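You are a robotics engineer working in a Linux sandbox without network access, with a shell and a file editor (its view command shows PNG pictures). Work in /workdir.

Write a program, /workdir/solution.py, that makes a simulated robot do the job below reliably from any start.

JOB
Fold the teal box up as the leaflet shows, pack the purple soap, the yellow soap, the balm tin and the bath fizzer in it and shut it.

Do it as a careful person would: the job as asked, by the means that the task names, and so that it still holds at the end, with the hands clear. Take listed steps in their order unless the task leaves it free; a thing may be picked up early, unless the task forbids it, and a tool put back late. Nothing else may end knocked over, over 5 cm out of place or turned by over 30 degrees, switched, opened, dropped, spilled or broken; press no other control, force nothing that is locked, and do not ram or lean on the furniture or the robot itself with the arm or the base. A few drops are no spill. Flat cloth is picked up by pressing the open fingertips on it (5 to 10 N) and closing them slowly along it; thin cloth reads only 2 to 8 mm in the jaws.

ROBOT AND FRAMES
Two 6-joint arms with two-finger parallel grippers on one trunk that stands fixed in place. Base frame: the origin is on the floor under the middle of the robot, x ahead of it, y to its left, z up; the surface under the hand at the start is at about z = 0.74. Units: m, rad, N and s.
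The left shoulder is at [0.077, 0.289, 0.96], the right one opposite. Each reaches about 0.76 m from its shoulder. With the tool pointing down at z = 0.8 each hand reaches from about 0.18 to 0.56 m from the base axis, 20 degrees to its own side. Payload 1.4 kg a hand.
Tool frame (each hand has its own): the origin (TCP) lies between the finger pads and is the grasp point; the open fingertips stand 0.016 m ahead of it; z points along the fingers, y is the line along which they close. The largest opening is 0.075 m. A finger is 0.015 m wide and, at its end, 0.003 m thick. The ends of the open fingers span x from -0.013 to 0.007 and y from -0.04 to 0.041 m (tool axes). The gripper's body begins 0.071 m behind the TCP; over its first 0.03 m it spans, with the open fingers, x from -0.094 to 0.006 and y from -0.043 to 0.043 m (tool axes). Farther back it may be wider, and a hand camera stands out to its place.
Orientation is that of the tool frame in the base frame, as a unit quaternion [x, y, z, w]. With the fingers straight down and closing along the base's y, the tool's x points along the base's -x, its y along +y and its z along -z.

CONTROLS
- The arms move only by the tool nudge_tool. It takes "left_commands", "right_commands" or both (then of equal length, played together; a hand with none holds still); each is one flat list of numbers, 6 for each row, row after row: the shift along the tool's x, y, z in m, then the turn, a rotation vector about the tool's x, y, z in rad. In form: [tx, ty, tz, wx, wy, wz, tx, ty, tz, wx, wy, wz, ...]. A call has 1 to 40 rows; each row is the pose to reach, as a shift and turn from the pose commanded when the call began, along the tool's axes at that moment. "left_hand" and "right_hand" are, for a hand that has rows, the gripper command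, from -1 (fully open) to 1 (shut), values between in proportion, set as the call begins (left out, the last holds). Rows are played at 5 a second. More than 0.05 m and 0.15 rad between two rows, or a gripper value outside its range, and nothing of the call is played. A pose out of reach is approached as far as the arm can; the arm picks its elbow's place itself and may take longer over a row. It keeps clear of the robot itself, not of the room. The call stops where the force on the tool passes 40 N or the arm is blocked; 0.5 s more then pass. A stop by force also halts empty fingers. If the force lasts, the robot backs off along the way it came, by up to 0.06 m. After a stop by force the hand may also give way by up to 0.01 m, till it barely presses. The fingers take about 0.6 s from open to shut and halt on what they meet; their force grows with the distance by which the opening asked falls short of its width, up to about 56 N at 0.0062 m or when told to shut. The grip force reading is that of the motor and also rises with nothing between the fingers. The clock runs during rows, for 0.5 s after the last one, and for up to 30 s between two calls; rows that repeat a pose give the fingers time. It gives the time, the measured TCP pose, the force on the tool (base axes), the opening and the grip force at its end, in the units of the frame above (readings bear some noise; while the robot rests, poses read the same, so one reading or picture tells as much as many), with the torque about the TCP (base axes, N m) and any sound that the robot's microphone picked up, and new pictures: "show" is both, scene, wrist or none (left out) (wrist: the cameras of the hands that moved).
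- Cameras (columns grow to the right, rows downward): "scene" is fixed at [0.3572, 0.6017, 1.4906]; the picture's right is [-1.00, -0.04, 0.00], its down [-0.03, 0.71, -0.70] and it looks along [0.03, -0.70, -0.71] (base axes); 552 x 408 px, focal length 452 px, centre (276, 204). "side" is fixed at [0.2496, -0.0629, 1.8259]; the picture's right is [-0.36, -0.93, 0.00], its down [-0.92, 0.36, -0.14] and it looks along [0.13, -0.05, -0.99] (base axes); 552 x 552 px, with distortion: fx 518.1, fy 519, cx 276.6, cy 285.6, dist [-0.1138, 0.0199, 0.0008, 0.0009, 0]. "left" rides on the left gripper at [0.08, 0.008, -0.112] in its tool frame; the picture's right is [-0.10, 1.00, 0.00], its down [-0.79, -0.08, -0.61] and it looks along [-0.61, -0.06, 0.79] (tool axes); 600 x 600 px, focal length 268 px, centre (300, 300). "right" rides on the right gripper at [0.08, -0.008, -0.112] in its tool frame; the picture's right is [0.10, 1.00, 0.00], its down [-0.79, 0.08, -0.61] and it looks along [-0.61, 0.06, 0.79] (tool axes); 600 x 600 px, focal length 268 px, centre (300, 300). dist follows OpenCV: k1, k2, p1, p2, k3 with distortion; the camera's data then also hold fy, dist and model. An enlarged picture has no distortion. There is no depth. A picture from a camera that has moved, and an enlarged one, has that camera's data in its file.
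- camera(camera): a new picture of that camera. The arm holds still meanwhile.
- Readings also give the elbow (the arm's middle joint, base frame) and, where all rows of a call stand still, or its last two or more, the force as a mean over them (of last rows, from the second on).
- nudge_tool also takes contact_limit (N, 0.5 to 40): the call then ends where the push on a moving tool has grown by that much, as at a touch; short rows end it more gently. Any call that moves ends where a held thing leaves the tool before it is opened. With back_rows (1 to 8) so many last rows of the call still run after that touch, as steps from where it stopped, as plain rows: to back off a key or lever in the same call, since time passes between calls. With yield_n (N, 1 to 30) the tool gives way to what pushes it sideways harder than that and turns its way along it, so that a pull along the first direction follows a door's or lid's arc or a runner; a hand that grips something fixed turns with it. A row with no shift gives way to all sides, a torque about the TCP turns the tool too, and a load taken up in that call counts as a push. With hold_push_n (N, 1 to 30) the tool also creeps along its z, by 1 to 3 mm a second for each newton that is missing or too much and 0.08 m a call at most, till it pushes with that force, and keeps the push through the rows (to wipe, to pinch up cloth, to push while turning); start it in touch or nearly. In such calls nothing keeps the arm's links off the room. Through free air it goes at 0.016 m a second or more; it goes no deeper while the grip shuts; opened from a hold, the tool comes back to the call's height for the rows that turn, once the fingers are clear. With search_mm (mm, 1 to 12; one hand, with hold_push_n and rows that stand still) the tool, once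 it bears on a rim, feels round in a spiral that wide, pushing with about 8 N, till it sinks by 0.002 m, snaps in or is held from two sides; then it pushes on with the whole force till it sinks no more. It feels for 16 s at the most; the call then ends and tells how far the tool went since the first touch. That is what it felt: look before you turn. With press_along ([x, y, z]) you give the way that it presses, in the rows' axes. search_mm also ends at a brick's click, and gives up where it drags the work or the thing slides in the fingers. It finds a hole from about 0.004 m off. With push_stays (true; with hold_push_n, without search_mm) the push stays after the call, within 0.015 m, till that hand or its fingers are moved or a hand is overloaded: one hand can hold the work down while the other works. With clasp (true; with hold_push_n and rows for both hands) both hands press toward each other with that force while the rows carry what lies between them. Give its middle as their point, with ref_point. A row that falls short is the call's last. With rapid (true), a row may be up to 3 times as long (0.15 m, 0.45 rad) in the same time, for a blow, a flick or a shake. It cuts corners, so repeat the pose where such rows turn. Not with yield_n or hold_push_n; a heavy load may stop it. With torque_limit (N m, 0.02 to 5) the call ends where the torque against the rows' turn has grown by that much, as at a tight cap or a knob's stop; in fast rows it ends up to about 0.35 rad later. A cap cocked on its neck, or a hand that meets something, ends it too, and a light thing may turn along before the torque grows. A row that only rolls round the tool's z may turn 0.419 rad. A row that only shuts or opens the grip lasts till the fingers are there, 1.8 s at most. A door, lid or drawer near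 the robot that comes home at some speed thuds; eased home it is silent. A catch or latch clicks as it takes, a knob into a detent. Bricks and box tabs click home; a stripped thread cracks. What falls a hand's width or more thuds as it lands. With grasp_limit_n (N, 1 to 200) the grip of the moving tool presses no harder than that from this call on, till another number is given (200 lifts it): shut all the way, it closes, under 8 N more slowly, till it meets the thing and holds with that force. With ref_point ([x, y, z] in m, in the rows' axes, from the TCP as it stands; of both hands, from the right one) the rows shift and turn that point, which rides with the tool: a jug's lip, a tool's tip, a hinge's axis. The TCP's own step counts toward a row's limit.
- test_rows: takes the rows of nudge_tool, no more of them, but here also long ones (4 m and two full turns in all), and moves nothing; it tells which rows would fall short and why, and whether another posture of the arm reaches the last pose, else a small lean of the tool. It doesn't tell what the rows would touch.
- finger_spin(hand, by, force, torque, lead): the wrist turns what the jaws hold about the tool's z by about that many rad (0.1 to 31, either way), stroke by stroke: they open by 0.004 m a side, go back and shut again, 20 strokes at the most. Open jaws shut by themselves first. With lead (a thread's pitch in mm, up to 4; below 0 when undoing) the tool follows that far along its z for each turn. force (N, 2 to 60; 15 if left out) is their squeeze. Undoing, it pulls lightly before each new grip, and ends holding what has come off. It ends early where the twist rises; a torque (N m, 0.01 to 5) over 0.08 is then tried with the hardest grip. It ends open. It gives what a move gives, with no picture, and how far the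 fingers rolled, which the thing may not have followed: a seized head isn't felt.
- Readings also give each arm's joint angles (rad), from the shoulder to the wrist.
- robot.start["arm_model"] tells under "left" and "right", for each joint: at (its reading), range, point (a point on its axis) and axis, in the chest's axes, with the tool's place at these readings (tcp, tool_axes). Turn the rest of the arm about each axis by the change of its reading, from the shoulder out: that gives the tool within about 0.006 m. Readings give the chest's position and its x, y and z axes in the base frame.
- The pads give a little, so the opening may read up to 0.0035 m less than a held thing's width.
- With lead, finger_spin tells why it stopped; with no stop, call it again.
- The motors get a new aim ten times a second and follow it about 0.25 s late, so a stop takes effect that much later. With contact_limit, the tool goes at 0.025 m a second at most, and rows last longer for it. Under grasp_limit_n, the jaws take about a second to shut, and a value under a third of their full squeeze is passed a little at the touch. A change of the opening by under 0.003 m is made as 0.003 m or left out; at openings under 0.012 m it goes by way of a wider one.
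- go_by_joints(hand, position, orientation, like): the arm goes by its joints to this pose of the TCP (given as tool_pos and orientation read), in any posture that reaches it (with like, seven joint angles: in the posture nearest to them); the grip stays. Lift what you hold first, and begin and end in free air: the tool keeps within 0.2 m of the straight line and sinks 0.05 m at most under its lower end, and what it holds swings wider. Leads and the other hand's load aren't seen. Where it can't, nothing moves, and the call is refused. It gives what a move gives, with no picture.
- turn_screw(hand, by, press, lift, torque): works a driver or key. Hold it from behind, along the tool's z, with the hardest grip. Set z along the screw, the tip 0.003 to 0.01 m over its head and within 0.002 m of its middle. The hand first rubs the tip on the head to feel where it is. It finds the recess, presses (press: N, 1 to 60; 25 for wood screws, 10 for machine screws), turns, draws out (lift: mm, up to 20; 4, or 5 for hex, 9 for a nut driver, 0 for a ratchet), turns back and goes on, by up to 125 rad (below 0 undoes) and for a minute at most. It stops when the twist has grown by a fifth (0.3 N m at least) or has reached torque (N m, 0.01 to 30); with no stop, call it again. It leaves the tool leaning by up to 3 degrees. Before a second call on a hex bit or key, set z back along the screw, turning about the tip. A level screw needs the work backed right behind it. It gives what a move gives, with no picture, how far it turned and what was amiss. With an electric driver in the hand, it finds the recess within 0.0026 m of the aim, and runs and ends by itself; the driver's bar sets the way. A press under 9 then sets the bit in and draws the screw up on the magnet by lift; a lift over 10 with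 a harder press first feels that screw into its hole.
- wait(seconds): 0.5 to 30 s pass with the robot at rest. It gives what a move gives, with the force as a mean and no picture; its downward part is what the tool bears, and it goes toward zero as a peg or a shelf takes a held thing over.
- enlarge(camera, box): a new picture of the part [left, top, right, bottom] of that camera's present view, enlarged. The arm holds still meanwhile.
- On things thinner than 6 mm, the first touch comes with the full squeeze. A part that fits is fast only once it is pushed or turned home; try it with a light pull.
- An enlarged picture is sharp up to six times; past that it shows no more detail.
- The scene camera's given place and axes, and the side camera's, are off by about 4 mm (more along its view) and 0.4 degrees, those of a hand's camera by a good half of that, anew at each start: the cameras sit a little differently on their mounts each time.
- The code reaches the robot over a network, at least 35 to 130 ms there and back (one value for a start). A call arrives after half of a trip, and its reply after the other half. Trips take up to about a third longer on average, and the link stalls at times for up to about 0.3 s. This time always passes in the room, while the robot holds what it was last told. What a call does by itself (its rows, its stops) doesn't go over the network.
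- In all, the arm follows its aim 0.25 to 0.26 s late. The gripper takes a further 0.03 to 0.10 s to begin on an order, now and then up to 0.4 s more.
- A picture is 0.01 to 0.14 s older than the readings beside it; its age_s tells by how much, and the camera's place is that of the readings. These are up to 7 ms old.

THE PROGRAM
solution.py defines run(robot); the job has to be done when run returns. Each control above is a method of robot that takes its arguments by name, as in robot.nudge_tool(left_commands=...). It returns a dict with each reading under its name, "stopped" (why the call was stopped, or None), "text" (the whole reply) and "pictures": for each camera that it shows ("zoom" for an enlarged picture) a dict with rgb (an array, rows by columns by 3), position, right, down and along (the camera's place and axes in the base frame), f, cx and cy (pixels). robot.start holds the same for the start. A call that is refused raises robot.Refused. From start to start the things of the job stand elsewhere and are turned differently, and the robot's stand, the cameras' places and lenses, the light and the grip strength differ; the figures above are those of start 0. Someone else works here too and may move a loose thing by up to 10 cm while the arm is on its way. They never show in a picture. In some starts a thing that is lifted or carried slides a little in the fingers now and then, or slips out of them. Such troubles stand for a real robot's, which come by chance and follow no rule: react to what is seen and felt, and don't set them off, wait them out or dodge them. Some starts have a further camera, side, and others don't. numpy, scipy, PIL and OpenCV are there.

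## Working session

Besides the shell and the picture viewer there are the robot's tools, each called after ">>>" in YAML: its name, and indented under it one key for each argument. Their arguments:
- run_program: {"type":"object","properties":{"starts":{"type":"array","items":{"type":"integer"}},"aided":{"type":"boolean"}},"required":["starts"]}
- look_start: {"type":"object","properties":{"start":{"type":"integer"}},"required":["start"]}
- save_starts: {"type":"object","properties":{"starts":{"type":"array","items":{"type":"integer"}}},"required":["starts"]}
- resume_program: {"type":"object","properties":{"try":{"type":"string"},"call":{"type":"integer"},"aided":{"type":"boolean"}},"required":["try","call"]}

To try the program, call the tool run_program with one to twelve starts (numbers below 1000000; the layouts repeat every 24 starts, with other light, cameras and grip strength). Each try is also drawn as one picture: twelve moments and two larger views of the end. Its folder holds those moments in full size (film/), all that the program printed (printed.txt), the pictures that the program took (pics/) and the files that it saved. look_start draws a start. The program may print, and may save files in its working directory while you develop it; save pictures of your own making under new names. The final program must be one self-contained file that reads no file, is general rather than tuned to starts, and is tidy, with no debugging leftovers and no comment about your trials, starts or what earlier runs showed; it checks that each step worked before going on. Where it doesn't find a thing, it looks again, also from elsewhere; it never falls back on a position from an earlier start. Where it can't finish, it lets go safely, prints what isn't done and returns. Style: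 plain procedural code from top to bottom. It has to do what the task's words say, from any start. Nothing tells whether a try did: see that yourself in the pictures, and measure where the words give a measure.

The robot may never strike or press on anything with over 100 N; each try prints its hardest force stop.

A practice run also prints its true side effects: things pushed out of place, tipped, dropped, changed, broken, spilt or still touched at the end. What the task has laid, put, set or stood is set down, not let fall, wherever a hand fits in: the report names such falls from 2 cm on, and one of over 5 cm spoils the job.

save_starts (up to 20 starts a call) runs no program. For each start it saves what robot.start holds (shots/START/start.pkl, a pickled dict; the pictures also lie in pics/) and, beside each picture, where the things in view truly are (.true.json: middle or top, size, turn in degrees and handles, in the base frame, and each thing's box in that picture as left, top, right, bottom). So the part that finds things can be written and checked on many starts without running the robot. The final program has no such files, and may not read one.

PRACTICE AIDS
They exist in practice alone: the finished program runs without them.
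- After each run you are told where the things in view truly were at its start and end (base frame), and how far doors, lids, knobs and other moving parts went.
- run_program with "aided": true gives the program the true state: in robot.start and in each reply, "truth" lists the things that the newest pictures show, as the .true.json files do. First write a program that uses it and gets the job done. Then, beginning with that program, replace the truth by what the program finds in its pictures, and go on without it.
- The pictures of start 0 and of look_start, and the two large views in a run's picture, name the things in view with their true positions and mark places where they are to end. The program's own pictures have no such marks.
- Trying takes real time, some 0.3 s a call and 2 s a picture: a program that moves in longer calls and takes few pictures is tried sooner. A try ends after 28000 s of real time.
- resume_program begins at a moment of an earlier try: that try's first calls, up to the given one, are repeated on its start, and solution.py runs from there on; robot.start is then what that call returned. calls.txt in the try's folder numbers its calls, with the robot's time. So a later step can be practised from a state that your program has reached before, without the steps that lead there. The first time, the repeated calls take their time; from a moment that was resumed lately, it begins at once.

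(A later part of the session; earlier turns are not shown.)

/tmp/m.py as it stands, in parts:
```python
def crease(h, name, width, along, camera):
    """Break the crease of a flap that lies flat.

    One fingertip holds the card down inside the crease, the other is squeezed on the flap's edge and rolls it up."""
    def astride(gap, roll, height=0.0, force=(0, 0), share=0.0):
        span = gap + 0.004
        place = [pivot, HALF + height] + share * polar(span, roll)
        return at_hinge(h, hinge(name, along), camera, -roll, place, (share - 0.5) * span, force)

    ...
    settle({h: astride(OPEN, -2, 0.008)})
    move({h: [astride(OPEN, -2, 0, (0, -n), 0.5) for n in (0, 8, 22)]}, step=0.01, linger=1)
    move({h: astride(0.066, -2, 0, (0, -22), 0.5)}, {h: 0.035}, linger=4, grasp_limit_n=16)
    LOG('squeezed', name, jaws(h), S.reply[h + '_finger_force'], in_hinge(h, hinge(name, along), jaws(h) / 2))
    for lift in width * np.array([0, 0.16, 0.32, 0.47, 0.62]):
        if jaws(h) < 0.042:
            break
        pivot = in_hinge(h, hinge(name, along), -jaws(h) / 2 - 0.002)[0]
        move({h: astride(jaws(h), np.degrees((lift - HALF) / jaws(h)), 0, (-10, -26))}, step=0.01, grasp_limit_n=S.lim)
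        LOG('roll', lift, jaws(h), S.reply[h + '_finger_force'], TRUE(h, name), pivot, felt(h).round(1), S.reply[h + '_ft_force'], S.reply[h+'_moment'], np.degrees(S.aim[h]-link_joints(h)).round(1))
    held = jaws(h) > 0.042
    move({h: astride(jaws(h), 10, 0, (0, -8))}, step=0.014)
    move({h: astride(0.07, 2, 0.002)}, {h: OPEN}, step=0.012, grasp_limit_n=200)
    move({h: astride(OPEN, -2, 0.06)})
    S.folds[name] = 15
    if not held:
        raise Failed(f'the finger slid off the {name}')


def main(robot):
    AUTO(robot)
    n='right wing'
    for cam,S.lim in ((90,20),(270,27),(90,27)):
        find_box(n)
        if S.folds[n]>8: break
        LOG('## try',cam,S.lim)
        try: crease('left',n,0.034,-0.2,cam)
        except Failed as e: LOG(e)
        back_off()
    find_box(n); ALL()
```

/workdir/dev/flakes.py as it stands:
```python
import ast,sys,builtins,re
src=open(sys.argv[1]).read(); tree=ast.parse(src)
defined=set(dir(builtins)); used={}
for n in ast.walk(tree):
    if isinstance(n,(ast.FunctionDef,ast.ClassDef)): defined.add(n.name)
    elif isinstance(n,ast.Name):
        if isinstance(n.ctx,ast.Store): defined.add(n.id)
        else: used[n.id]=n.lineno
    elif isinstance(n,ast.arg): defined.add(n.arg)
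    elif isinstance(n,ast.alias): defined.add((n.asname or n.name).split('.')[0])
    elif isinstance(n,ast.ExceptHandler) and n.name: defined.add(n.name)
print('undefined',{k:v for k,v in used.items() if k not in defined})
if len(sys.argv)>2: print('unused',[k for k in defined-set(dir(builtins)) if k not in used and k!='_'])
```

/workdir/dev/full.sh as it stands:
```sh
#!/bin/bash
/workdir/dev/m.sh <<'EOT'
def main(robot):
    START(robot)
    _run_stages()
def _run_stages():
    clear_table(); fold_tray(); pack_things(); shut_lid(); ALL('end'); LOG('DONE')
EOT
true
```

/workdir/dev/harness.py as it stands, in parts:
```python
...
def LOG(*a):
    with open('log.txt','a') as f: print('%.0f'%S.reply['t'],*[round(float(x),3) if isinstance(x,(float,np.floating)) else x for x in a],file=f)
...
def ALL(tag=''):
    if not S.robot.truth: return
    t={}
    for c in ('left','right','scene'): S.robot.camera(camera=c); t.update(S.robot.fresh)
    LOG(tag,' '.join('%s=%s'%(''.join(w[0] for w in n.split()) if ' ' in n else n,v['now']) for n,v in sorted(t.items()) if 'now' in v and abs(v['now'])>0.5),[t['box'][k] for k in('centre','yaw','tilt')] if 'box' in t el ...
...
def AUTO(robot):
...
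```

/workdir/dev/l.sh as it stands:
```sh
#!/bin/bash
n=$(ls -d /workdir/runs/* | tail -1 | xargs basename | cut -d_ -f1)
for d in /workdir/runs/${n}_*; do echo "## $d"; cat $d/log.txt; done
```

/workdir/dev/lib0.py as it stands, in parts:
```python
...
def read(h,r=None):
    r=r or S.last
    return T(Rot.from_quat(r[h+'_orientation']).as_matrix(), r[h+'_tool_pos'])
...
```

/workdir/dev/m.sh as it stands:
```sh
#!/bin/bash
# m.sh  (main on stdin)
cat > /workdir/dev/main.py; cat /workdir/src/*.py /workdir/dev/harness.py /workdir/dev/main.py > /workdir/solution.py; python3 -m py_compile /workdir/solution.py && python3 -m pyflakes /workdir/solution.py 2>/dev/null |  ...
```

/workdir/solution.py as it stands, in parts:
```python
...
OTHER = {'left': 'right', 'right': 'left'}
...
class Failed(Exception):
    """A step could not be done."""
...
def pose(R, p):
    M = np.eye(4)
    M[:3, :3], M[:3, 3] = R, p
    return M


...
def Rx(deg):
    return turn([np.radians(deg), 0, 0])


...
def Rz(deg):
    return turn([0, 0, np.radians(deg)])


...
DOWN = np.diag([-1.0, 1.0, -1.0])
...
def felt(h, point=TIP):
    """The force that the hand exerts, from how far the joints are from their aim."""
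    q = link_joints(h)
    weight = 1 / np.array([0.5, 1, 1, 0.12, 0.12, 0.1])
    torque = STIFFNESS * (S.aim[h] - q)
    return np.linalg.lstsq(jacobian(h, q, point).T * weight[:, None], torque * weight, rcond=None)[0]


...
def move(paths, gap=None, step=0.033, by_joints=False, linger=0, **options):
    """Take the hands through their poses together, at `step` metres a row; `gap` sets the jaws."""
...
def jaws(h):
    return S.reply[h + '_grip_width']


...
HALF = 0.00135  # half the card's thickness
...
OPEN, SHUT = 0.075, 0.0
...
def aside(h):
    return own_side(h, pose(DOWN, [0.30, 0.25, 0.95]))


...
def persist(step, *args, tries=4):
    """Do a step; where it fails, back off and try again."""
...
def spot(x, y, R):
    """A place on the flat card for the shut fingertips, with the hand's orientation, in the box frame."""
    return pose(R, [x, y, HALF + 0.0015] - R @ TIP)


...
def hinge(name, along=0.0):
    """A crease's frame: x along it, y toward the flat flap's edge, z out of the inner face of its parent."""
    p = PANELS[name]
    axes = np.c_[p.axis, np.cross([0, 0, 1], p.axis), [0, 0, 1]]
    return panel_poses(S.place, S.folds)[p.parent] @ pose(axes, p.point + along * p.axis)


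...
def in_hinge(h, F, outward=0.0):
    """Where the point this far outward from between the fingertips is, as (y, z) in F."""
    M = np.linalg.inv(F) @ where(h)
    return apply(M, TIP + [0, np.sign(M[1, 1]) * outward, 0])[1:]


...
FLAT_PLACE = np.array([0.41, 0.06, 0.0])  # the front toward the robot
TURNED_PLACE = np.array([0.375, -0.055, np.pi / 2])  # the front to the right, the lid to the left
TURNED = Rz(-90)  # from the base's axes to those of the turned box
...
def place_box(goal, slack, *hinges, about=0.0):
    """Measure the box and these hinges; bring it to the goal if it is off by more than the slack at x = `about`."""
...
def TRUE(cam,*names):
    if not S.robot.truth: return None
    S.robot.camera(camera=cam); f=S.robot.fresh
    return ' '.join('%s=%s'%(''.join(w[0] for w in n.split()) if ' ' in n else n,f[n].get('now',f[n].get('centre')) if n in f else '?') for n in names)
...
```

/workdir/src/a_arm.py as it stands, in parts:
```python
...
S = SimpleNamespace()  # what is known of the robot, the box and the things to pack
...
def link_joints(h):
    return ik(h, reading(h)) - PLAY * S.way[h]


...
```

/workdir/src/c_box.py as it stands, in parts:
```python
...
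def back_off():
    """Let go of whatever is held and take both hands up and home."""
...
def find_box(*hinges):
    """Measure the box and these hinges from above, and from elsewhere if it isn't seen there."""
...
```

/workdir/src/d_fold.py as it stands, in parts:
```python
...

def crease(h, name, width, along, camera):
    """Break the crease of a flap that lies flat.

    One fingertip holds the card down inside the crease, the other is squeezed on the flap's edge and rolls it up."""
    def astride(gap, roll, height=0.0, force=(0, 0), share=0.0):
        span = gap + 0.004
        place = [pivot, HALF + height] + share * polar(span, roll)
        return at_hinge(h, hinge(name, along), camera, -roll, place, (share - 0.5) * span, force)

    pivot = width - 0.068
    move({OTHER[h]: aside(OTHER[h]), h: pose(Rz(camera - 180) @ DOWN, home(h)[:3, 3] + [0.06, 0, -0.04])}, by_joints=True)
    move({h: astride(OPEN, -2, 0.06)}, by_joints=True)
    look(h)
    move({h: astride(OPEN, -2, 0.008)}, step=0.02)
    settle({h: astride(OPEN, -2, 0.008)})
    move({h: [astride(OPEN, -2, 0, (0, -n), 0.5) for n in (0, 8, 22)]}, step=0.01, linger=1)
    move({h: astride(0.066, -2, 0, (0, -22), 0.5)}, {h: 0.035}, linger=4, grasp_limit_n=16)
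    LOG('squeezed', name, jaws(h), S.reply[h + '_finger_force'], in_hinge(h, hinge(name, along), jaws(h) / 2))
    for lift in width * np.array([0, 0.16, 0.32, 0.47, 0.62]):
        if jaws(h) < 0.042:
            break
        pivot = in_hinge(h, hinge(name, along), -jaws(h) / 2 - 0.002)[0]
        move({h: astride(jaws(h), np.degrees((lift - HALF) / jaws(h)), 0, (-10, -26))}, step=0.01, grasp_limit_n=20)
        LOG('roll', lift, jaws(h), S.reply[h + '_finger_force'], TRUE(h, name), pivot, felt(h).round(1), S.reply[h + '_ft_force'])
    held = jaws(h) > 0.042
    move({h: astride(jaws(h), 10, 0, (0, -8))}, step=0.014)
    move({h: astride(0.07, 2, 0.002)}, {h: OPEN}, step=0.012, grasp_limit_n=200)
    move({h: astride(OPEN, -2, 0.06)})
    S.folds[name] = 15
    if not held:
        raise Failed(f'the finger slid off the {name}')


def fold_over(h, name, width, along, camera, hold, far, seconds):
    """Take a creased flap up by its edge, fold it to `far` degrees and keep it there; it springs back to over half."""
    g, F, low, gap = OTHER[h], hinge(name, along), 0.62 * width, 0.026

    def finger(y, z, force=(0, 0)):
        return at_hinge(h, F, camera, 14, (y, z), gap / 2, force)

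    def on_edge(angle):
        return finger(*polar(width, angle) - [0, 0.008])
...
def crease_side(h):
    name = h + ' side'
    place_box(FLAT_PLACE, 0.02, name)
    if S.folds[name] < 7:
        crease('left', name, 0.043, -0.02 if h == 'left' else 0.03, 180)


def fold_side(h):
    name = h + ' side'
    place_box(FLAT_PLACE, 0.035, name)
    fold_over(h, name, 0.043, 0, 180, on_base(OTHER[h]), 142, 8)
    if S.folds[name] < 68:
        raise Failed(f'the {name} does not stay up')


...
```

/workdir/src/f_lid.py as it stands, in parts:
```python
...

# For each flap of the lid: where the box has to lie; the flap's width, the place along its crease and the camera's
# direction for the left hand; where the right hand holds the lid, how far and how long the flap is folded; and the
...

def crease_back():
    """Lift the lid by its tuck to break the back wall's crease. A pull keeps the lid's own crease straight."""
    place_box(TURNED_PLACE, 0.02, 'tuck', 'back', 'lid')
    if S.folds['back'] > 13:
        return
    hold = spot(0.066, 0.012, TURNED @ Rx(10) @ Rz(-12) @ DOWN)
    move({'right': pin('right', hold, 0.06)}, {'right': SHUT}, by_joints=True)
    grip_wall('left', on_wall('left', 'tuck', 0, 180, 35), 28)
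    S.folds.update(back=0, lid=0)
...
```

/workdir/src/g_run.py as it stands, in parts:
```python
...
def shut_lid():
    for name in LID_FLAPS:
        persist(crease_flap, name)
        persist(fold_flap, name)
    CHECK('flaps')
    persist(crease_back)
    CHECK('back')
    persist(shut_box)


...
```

View /tmp/s.png

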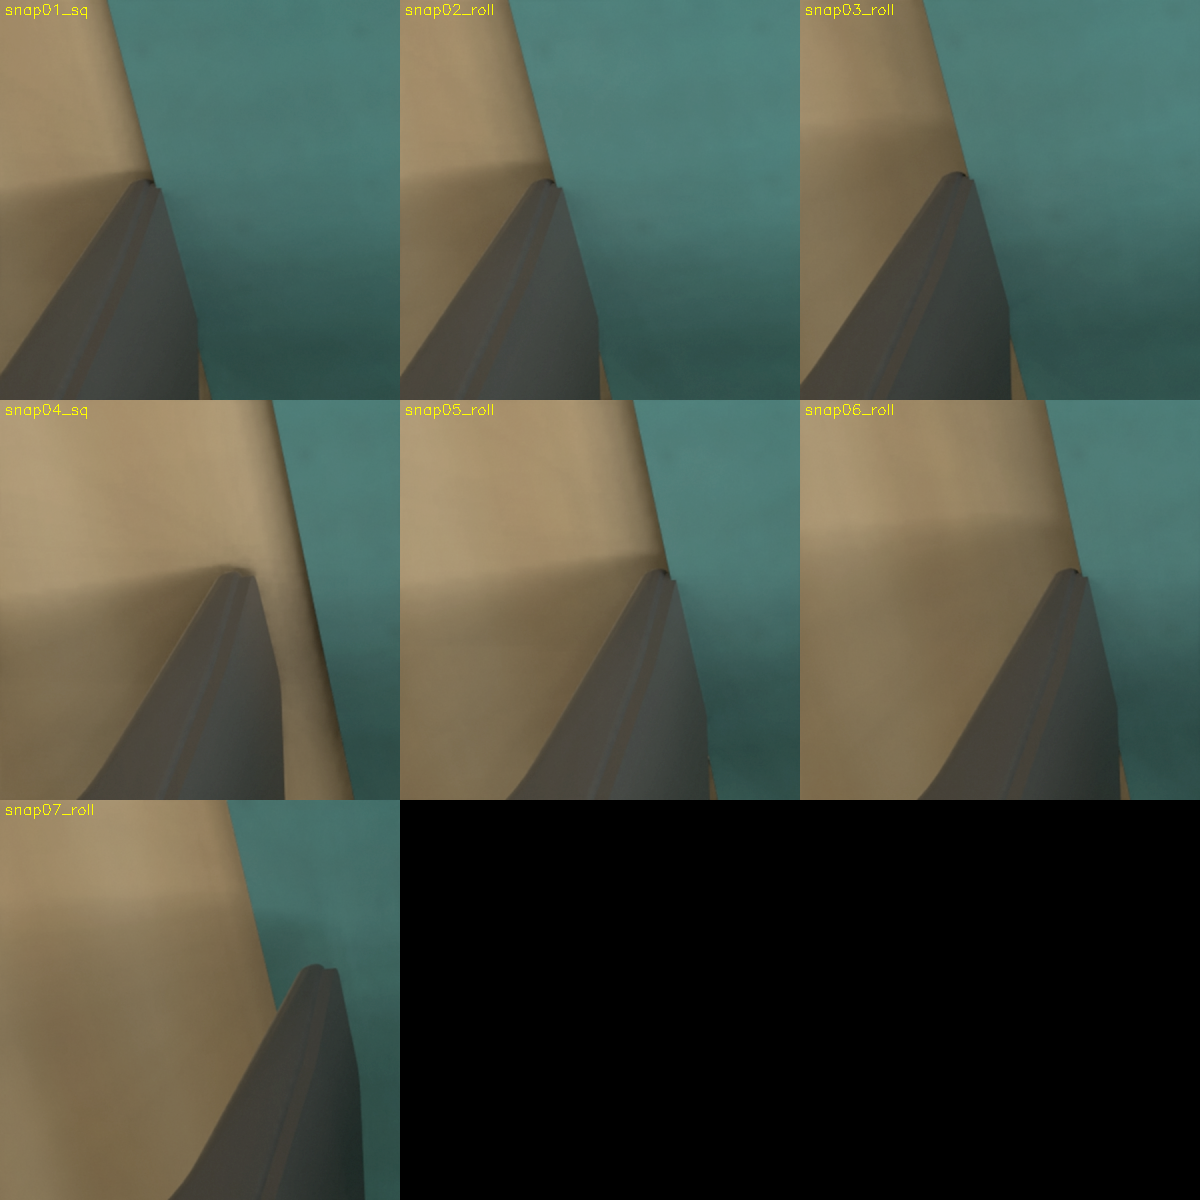

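```bash
cd /workdir; python3 - <<'EOF'
s=open('/workdir/src/d_fold.py').read()
a=s.index('def crease(h'); b=s.index('def fold_over')
f=s[a:b]
f=f.replace("grasp_limit_n=20)","grasp_limit_n=S.lim)").replace("S.reply[h + '_ft_force'])","S.reply[h + '_ft_force'], S.reply[h+'_moment'], np.degrees(S.aim[h]-link_joints(h)).round(1))")
open('/tmp/m.py','w').write(f+'''
def main(robot):
    AUTO(robot)
    n='right wing'
    for cam,S.lim in ((90,20),(270,27),(90,27)):
        find_box(n)
        if S.folds[n]>8: break
        LOG('## try',cam,S.lim)
        try: crease('left',n,0.034,-0.2,cam)
        except Failed as e: LOG(e)
        back_off()
    find_box(n); ALL()
''')
EOF
dev/m.sh < /tmp/m.py
```

```text
(no output)
```

>>> resume_program:
  try: "091_start6"
  call: 384
  aided: true

```text
start 6: the program ran to its end; ended at 602 s after 35 calls; force stops 0; side effects: none; picture: runs/105_start6/film.png
truly, at the start (base frame, m): teal box middle [0.436, -0.015, 0.741], turned -96.0 degrees; purple soap middle [0.405, 0.209, 0.751], turned -13.0 degrees; teal box inside top [0.438, -0.015, 0.743], turned -96.0 degrees; yellow soap middle [0.422, -0.248, 0.751], turned -63.0 degrees; balm tin middle [0.595, 0.199, 0.75], turned 30.0 degrees; bath fizzer middle [0.31, -0.252, 0.752], turned 74.0 degrees; teal box left front ear middle [0.348, 0.108, 0.741], turned to -0.0 degrees (shut 90.0, open 0.0); teal box left side middle [0.448, 0.098, 0.741], turned to 0.0 degrees (shut 90.0, open 0.0); teal box right front ear middle [0.325, -0.117, 0.741], turned to -0.0 degrees (shut 90.0, open 0.0); teal box front wall middle [0.338, -0.004, 0.741], turned to -0.0 degrees (shut 90.0, open 0.0); teal box wall top middle [0.314, -0.002, 0.741],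 turned to -0.0 degrees (shut 90.0, open 0.0); teal box inner wall middle [0.289, 0.001, 0.741], turned to 0.0 degrees (shut 90.0, open 0.0); teal box right side middle [0.424, -0.127, 0.741], turned to 0.0 degrees (shut 90.0, open 0.0); teal box left back ear middle [0.545, 0.087, 0.741], turned to 0.0 degrees (shut 90.0, open 0.0); teal box back wall middle [0.534, -0.025, 0.741], turned to -0.0 degrees (shut 90.0, open 0.0); teal box right back ear middle [0.521, -0.137, 0.741], turned to 0.0 degrees (shut 90.0, open 0.0)
truly, at the end (base frame, m): teal box middle [0.369, -0.068, 0.741], turned 0.0 degrees; purple soap middle [0.411, -0.033, 0.754], turned 0.0 degrees; teal box inside top [0.369, -0.067, 0.743], turned 0.0 degrees; yellow soap middle [0.407, -0.088, 0.754], turned 0.0 degrees; balm tin middle [0.332, -0.035, 0.753], turned 39.0 degrees; bath fizzer middle [0.328, -0.091, 0.755], turned 64.0 degrees; teal box wall top middle [0.369, -0.142, 0.785], turned to 90.2 degrees (shut 90.0, open 0.0); teal box left side middle [0.277, -0.068, 0.763], turned to 89.1 degrees (shut 90.0, open 0.0); teal box inner wall middle [0.369, -0.138, 0.763], turned to 88.8 degrees (shut 90.0, open 0.0); teal box front wall middle [0.369, -0.145, 0.763], turned to 89.3 degrees (shut 90.0, open 0.0); teal box left lid wing middle [0.265, 0.126, 0.742], turned to 0.2 degrees (shut 90.0, open 0.0); teal box lid middle [0.368, 0.123, 0.741], turned to -0.0 degrees (shut 90.0, open 0.0); teal box left back ear middle [0.301, 0.008, 0.763], turned to 81.4 degrees (shut 90.0, open 0.0); teal box lid flap middle [0.368, 0.212, 0.742], turned to 0.1 degrees (shut 90.0, open 0.0); teal box back wall middle [0.369, 0.03, 0.741], turned to 0.0 degrees (shut 90.0, open 0.0); teal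 box right side middle [0.461, -0.068, 0.763], turned to 89.1 degrees (shut 90.0, open 0.0)
truly, parts that move: teal box left front ear turns from 90 (shut) to 0 (open) degrees: -0 at the start, -0 to 89.5 on the way, 89.5 at the end; teal box left side turns from 90 (shut) to 0 (open) degrees: 0 at the start, 0 to 89.1 on the way, 89.1 at the end; teal box right front ear turns from 90 (shut) to 0 (open) degrees: -0 at the start, -0 to -0 on the way, -0 at the end; teal box front wall turns from 90 (shut) to 0 (open) degrees: -0 at the start, -0 to 89.3 on the way, 89.3 at the end; teal box wall top turns from 90 (shut) to 0 (open) degrees: -0 at the start, -0 to 90.2 on the way, 90.2 at the end; teal box inner wall turns from 90 (shut) to 0 (open) degrees: 0 at the start, 0 to 88.8 on the way, 88.8 at the end; teal box right side turns from 90 (shut) to 0 (open) degrees: 0 at the start, 0 to 89.1 on the way, 89.1 at the end; teal box left back ear turns from 90 (shut) to 0 (open) degrees: 0 at the start, 0 to 81.4 on the way, 81.4 at the end
```

```bash
cd /workdir; dev/l.sh | cut -c1-220
```

```text
## /workdir/runs/105_start6
567 ## from [(np.float64(0.011660999932161967), '091_start6/ck_packed')]
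570 found [ 0.3781 -0.0612  1.5833] {'right wing': 0}
570 ## try 90 20
581 squeezed right wing 0.065 14.8 [ 0.0301 -0.0078]
583 roll 0.0 0.065 16.1 rw=2.4 -0.037 [ -5.5  -0.3 -23.2] [13.7, -2.1, 25.6] [0.11, 0.98, -0.13] [ 1.2  8.3  5.6  4.6 -6.4  2.8]
584 roll 0.005 0.064 15.2 rw=14.2 -0.041 [ -6.3  -0.2 -23.5] [11.0, 0.2, 24.9] [0.18, 1.02, -0.32] [ 0.9  8.4  5.3  8.2 -8.2  3. ]
585 roll 0.011 0.063 15.3 rw=23.6 -0.043 [ -6.9  -0.2 -22.6] [11.5, 0.3, 21.9] [0.08, 0.68, -0.12] [ 1.1  8.3  5.6 11.  -8.8  3.7]
586 roll 0.016 0.061 12.8 rw=33.0 -0.043 [ -7.8  -0.  -22.4] [8.4, 0.0, 23.7] [0.2, 0.43, 0.01] [ 1.   8.3  5.4 13.9 -9.8  4.1]
587 roll 0.021 0.049 0.1 rw=13.9 -0.044 [ -8.1   0.3 -22.1] [12.5, -0.5, 20.3] [0.2, 0.3, -0.05] [  0.9   7.9   5.6  15.8 -10.3   3.9]
600 found [ 0.3752 -0.0618  1.6098] {'right wing': 15}
601 found [ 0.3752 -0.0618  1.6096] {'right wing': 15}
601  fw=89.3 iw=88.8 lbe=81.4 ls=89.1 rs=89.1 wt=90.2 [[0.369, -0.068, 0.741], 0.0, 0]
```

```bash
cd /workdir; python3 - <<'EOF'
p='/workdir/src/d_fold.py'; s=open(p).read()
a=s.index("    for lift in width * np.array([0, 0.16"); b=s.index('def fold_over')
s=s[:a]+'''    for lift in width * np.array([0, 0.16, 0.32, 0.47, 0.62]):
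        if lift and S.reply[h + '_finger_force'] < 4:
            raise Failed(f'the finger slid off the {name}')
        pivot = in_hinge(h, hinge(name, along), -jaws(h) / 2 - 0.002)[0]
        move({h: astride(jaws(h), np.degrees((lift - HALF) / jaws(h)), 0, (-10, -26))}, step=0.01, grasp_limit_n=22)
        LOG('roll', lift, jaws(h), S.reply[h + '_finger_force'], TRUE(h, name), pivot, felt(h).round(1), S.reply[h + '_ft_force'])
    move({h: astride(jaws(h), 10, 0, (0, -8))}, step=0.014)
    move({h: astride(0.07, 2, 0.002)}, {h: OPEN}, step=0.012, grasp_limit_n=200)
    move({h: astride(OPEN, -2, 0.06)})
    S.folds[name] = 15


'''+s[b:]
s=s.replace('''    if S.folds[name] < 7:
        crease('left', name, 0.043,''','''    if S.folds[name] < 10:
        crease('left', name, 0.043,''')
s=s.replace('''    place_box(FLAT_PLACE, 0.035, name)
    fold_over(''','''    place_box(FLAT_PLACE, 0.035, name)
    if S.folds[name] < 7:
        crease_side(h)
        find_box(name)
    fold_over(''')
# crease is always done by the left hand
s=s.replace("crease('left', name, 0.043,","crease(name, 0.043,")
a=s.index("def crease(h"); b=s.index('def fold_over')
f=s[a:b].replace("def crease(h, name,","def crease(name,").replace("    pivot = width - 0.068\n","    h, pivot = 'left', width - 0.068\n").replace("{OTHER[h]: aside(OTHER[h]), h:","{'right': aside('right'), h:")
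s=s[:a]+f+s[b:]
open(p,'w').write(s)

p='/workdir/src/f_lid.py'; s=open(p).read()
a=s.index("# For each flap of the lid"); b=s.index('def crease_back')
s=s[:a]+'''# For each flap of the lid: where the box has to lie; the flap's width, the place along its crease and the direction of the
# left hand's camera, for creasing and for folding; where the right hand holds the lid, how far and how long the flap is
# folded; and the least angle at which it must stay. The wings have to pass the sides by themselves; the tuck keeps some spring.
LID_FLAPS = {
    'right wing': SimpleNamespace(place=TURNED_PLACE + [-0.011, 0, 0], crease=(0.034, -0.2, 90), edge=(0.034, -0.21, 270),
                                  fold=(spot(0.15, 0.055, TURNED @ Rx(28) @ Rz(120) @ DOWN), 166, 5), least=86),
    'left wing': SimpleNamespace(place=TURNED_PLACE + [0.002, -0.005, 0], crease=(0.034, 0.22, 90), edge=(0.034, 0.22, 90),
                                 fold=(spot(0.155, -0.06, TURNED @ Rx(28) @ Rz(30) @ DOWN), 166, 5), least=86),
    'tuck': SimpleNamespace(place=TURNED_PLACE, crease=(0.035, 0, 180), edge=(0.035, 0, 180),
                            fold=(spot(0.165, 0, TURNED @ Rx(25) @ DOWN), 108, 0.5), least=45)}
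TUCK_GAP = 0.034  # the right hand's opening while it works on the lid


def fold_flap(name):
    flap = LID_FLAPS[name]
    place_box(flap.place, 0.016, name, about=0.2)
    if S.folds[name] < 10:
        crease(name, *flap.crease)
        place_box(flap.place, 0.016, name, about=0.2)
    move({'right': aside('right'), 'left': pose(Rz(flap.edge[2] - 180) @ DOWN, (0.38, 0.18, 0.9))}, by_joints=True)
    fold_over('left', name, *flap.edge, *flap.fold)
    if S.folds[name] < flap.least:
        raise Failed(f'the {name} does not stay in')


'''+s[b:]
open(p,'w').write(s)
p='/workdir/src/g_run.py'; s=open(p).read()
s=s.replace('''        persist(crease_flap, name)
        persist(fold_flap, name)
''','''        persist(fold_flap, name, tries=7)
''')
open(p,'w').write(s)
EOF
dev/full.sh; python3 dev/flakes.py solution.py | head; sed -n '/^def crease(/,/^def fold_over/p' src/d_fold.py; grep -n -B6 -A3 "STOP" runs/091_start9/log.txt | cut -c1-200
```

```text
undefined {}
def crease(name, width, along, camera):
    """Break the crease of a flap that lies flat.

    One fingertip holds the card down inside the crease, the other is squeezed on the flap's edge and rolls it up."""
    def astride(gap, roll, height=0.0, force=(0, 0), share=0.0):
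        span = gap + 0.004
        place = [pivot, HALF + height] + share * polar(span, roll)
        return at_hinge(h, hinge(name, along), camera, -roll, place, (share - 0.5) * span, force)

    h, pivot = 'left', width - 0.068
    move({'right': aside('right'), h: pose(Rz(camera - 180) @ DOWN, home(h)[:3, 3] + [0.06, 0, -0.04])}, by_joints=True)
    move({h: astride(OPEN, -2, 0.06)}, by_joints=True)
    look(h)
    move({h: astride(OPEN, -2, 0.008)}, step=0.02)
    settle({h: astride(OPEN, -2, 0.008)})
    move({h: [astride(OPEN, -2, 0, (0, -n), 0.5) for n in (0, 8, 22)]}, step=0.01, linger=1)
    move({h: astride(0.066, -2, 0, (0, -22), 0.5)}, {h: 0.035}, linger=4, grasp_limit_n=16)
    LOG('squeezed', name, jaws(h), S.reply[h + '_finger_force'], in_hinge(h, hinge(name, along), jaws(h) / 2))
    for lift in width * np.array([0, 0.16, 0.32, 0.47, 0.62]):
        if lift and S.reply[h + '_finger_force'] < 4:
            raise Failed(f'the finger slid off the {name}')
        pivot = in_hinge(h, hinge(name, along), -jaws(h) / 2 - 0.002)[0]
        move({h: astride(jaws(h), np.degrees((lift - HALF) / jaws(h)), 0, (-10, -26))}, step=0.01, grasp_limit_n=22)
        LOG('roll', lift, jaws(h), S.reply[h + '_finger_force'], TRUE(h, name), pivot, felt(h).round(1), S.reply[h + '_ft_force'])
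    move({h: astride(jaws(h), 10, 0, (0, -8))}, step=0.014)
    move({h: astride(0.07, 2, 0.002)}, {h: OPEN}, step=0.012, grasp_limit_n=200)
    move({h: astride(OPEN, -2, 0.06)})
    S.folds[name] = 15


def fold_over(h, name, width, along, camera, hold, far, seconds):
13-116 == checkpoint cleared call 72
14-117 found [ 0.3345  0.0212 -0.188 ] {'left side': 0}
15-132 found [ 0.3895  0.0588 -0.1262] {'left side': 0}
16-146 found [ 0.3996  0.0608 -0.051 ] {'left side': 0}
17-157 squeezed left side 0.068 [ 0.0469 -0.0036]
18-164 rolled left side 0.057 ls=38.2
19:164 !!STOP 113 stopped in row 2 (left hand): the force on the tool passed its limit at 40 N (the readings are from after the stop); the commanded pose is now the measured one []
20-166 !!FAILED crease_side ['left'] a move was cut short
21-172 found [ 0.3992  0.0595 -0.0467] {'left side': 14}
22-173 found [ 0.3991  0.0599 -0.0472] {'right side': -1}
```

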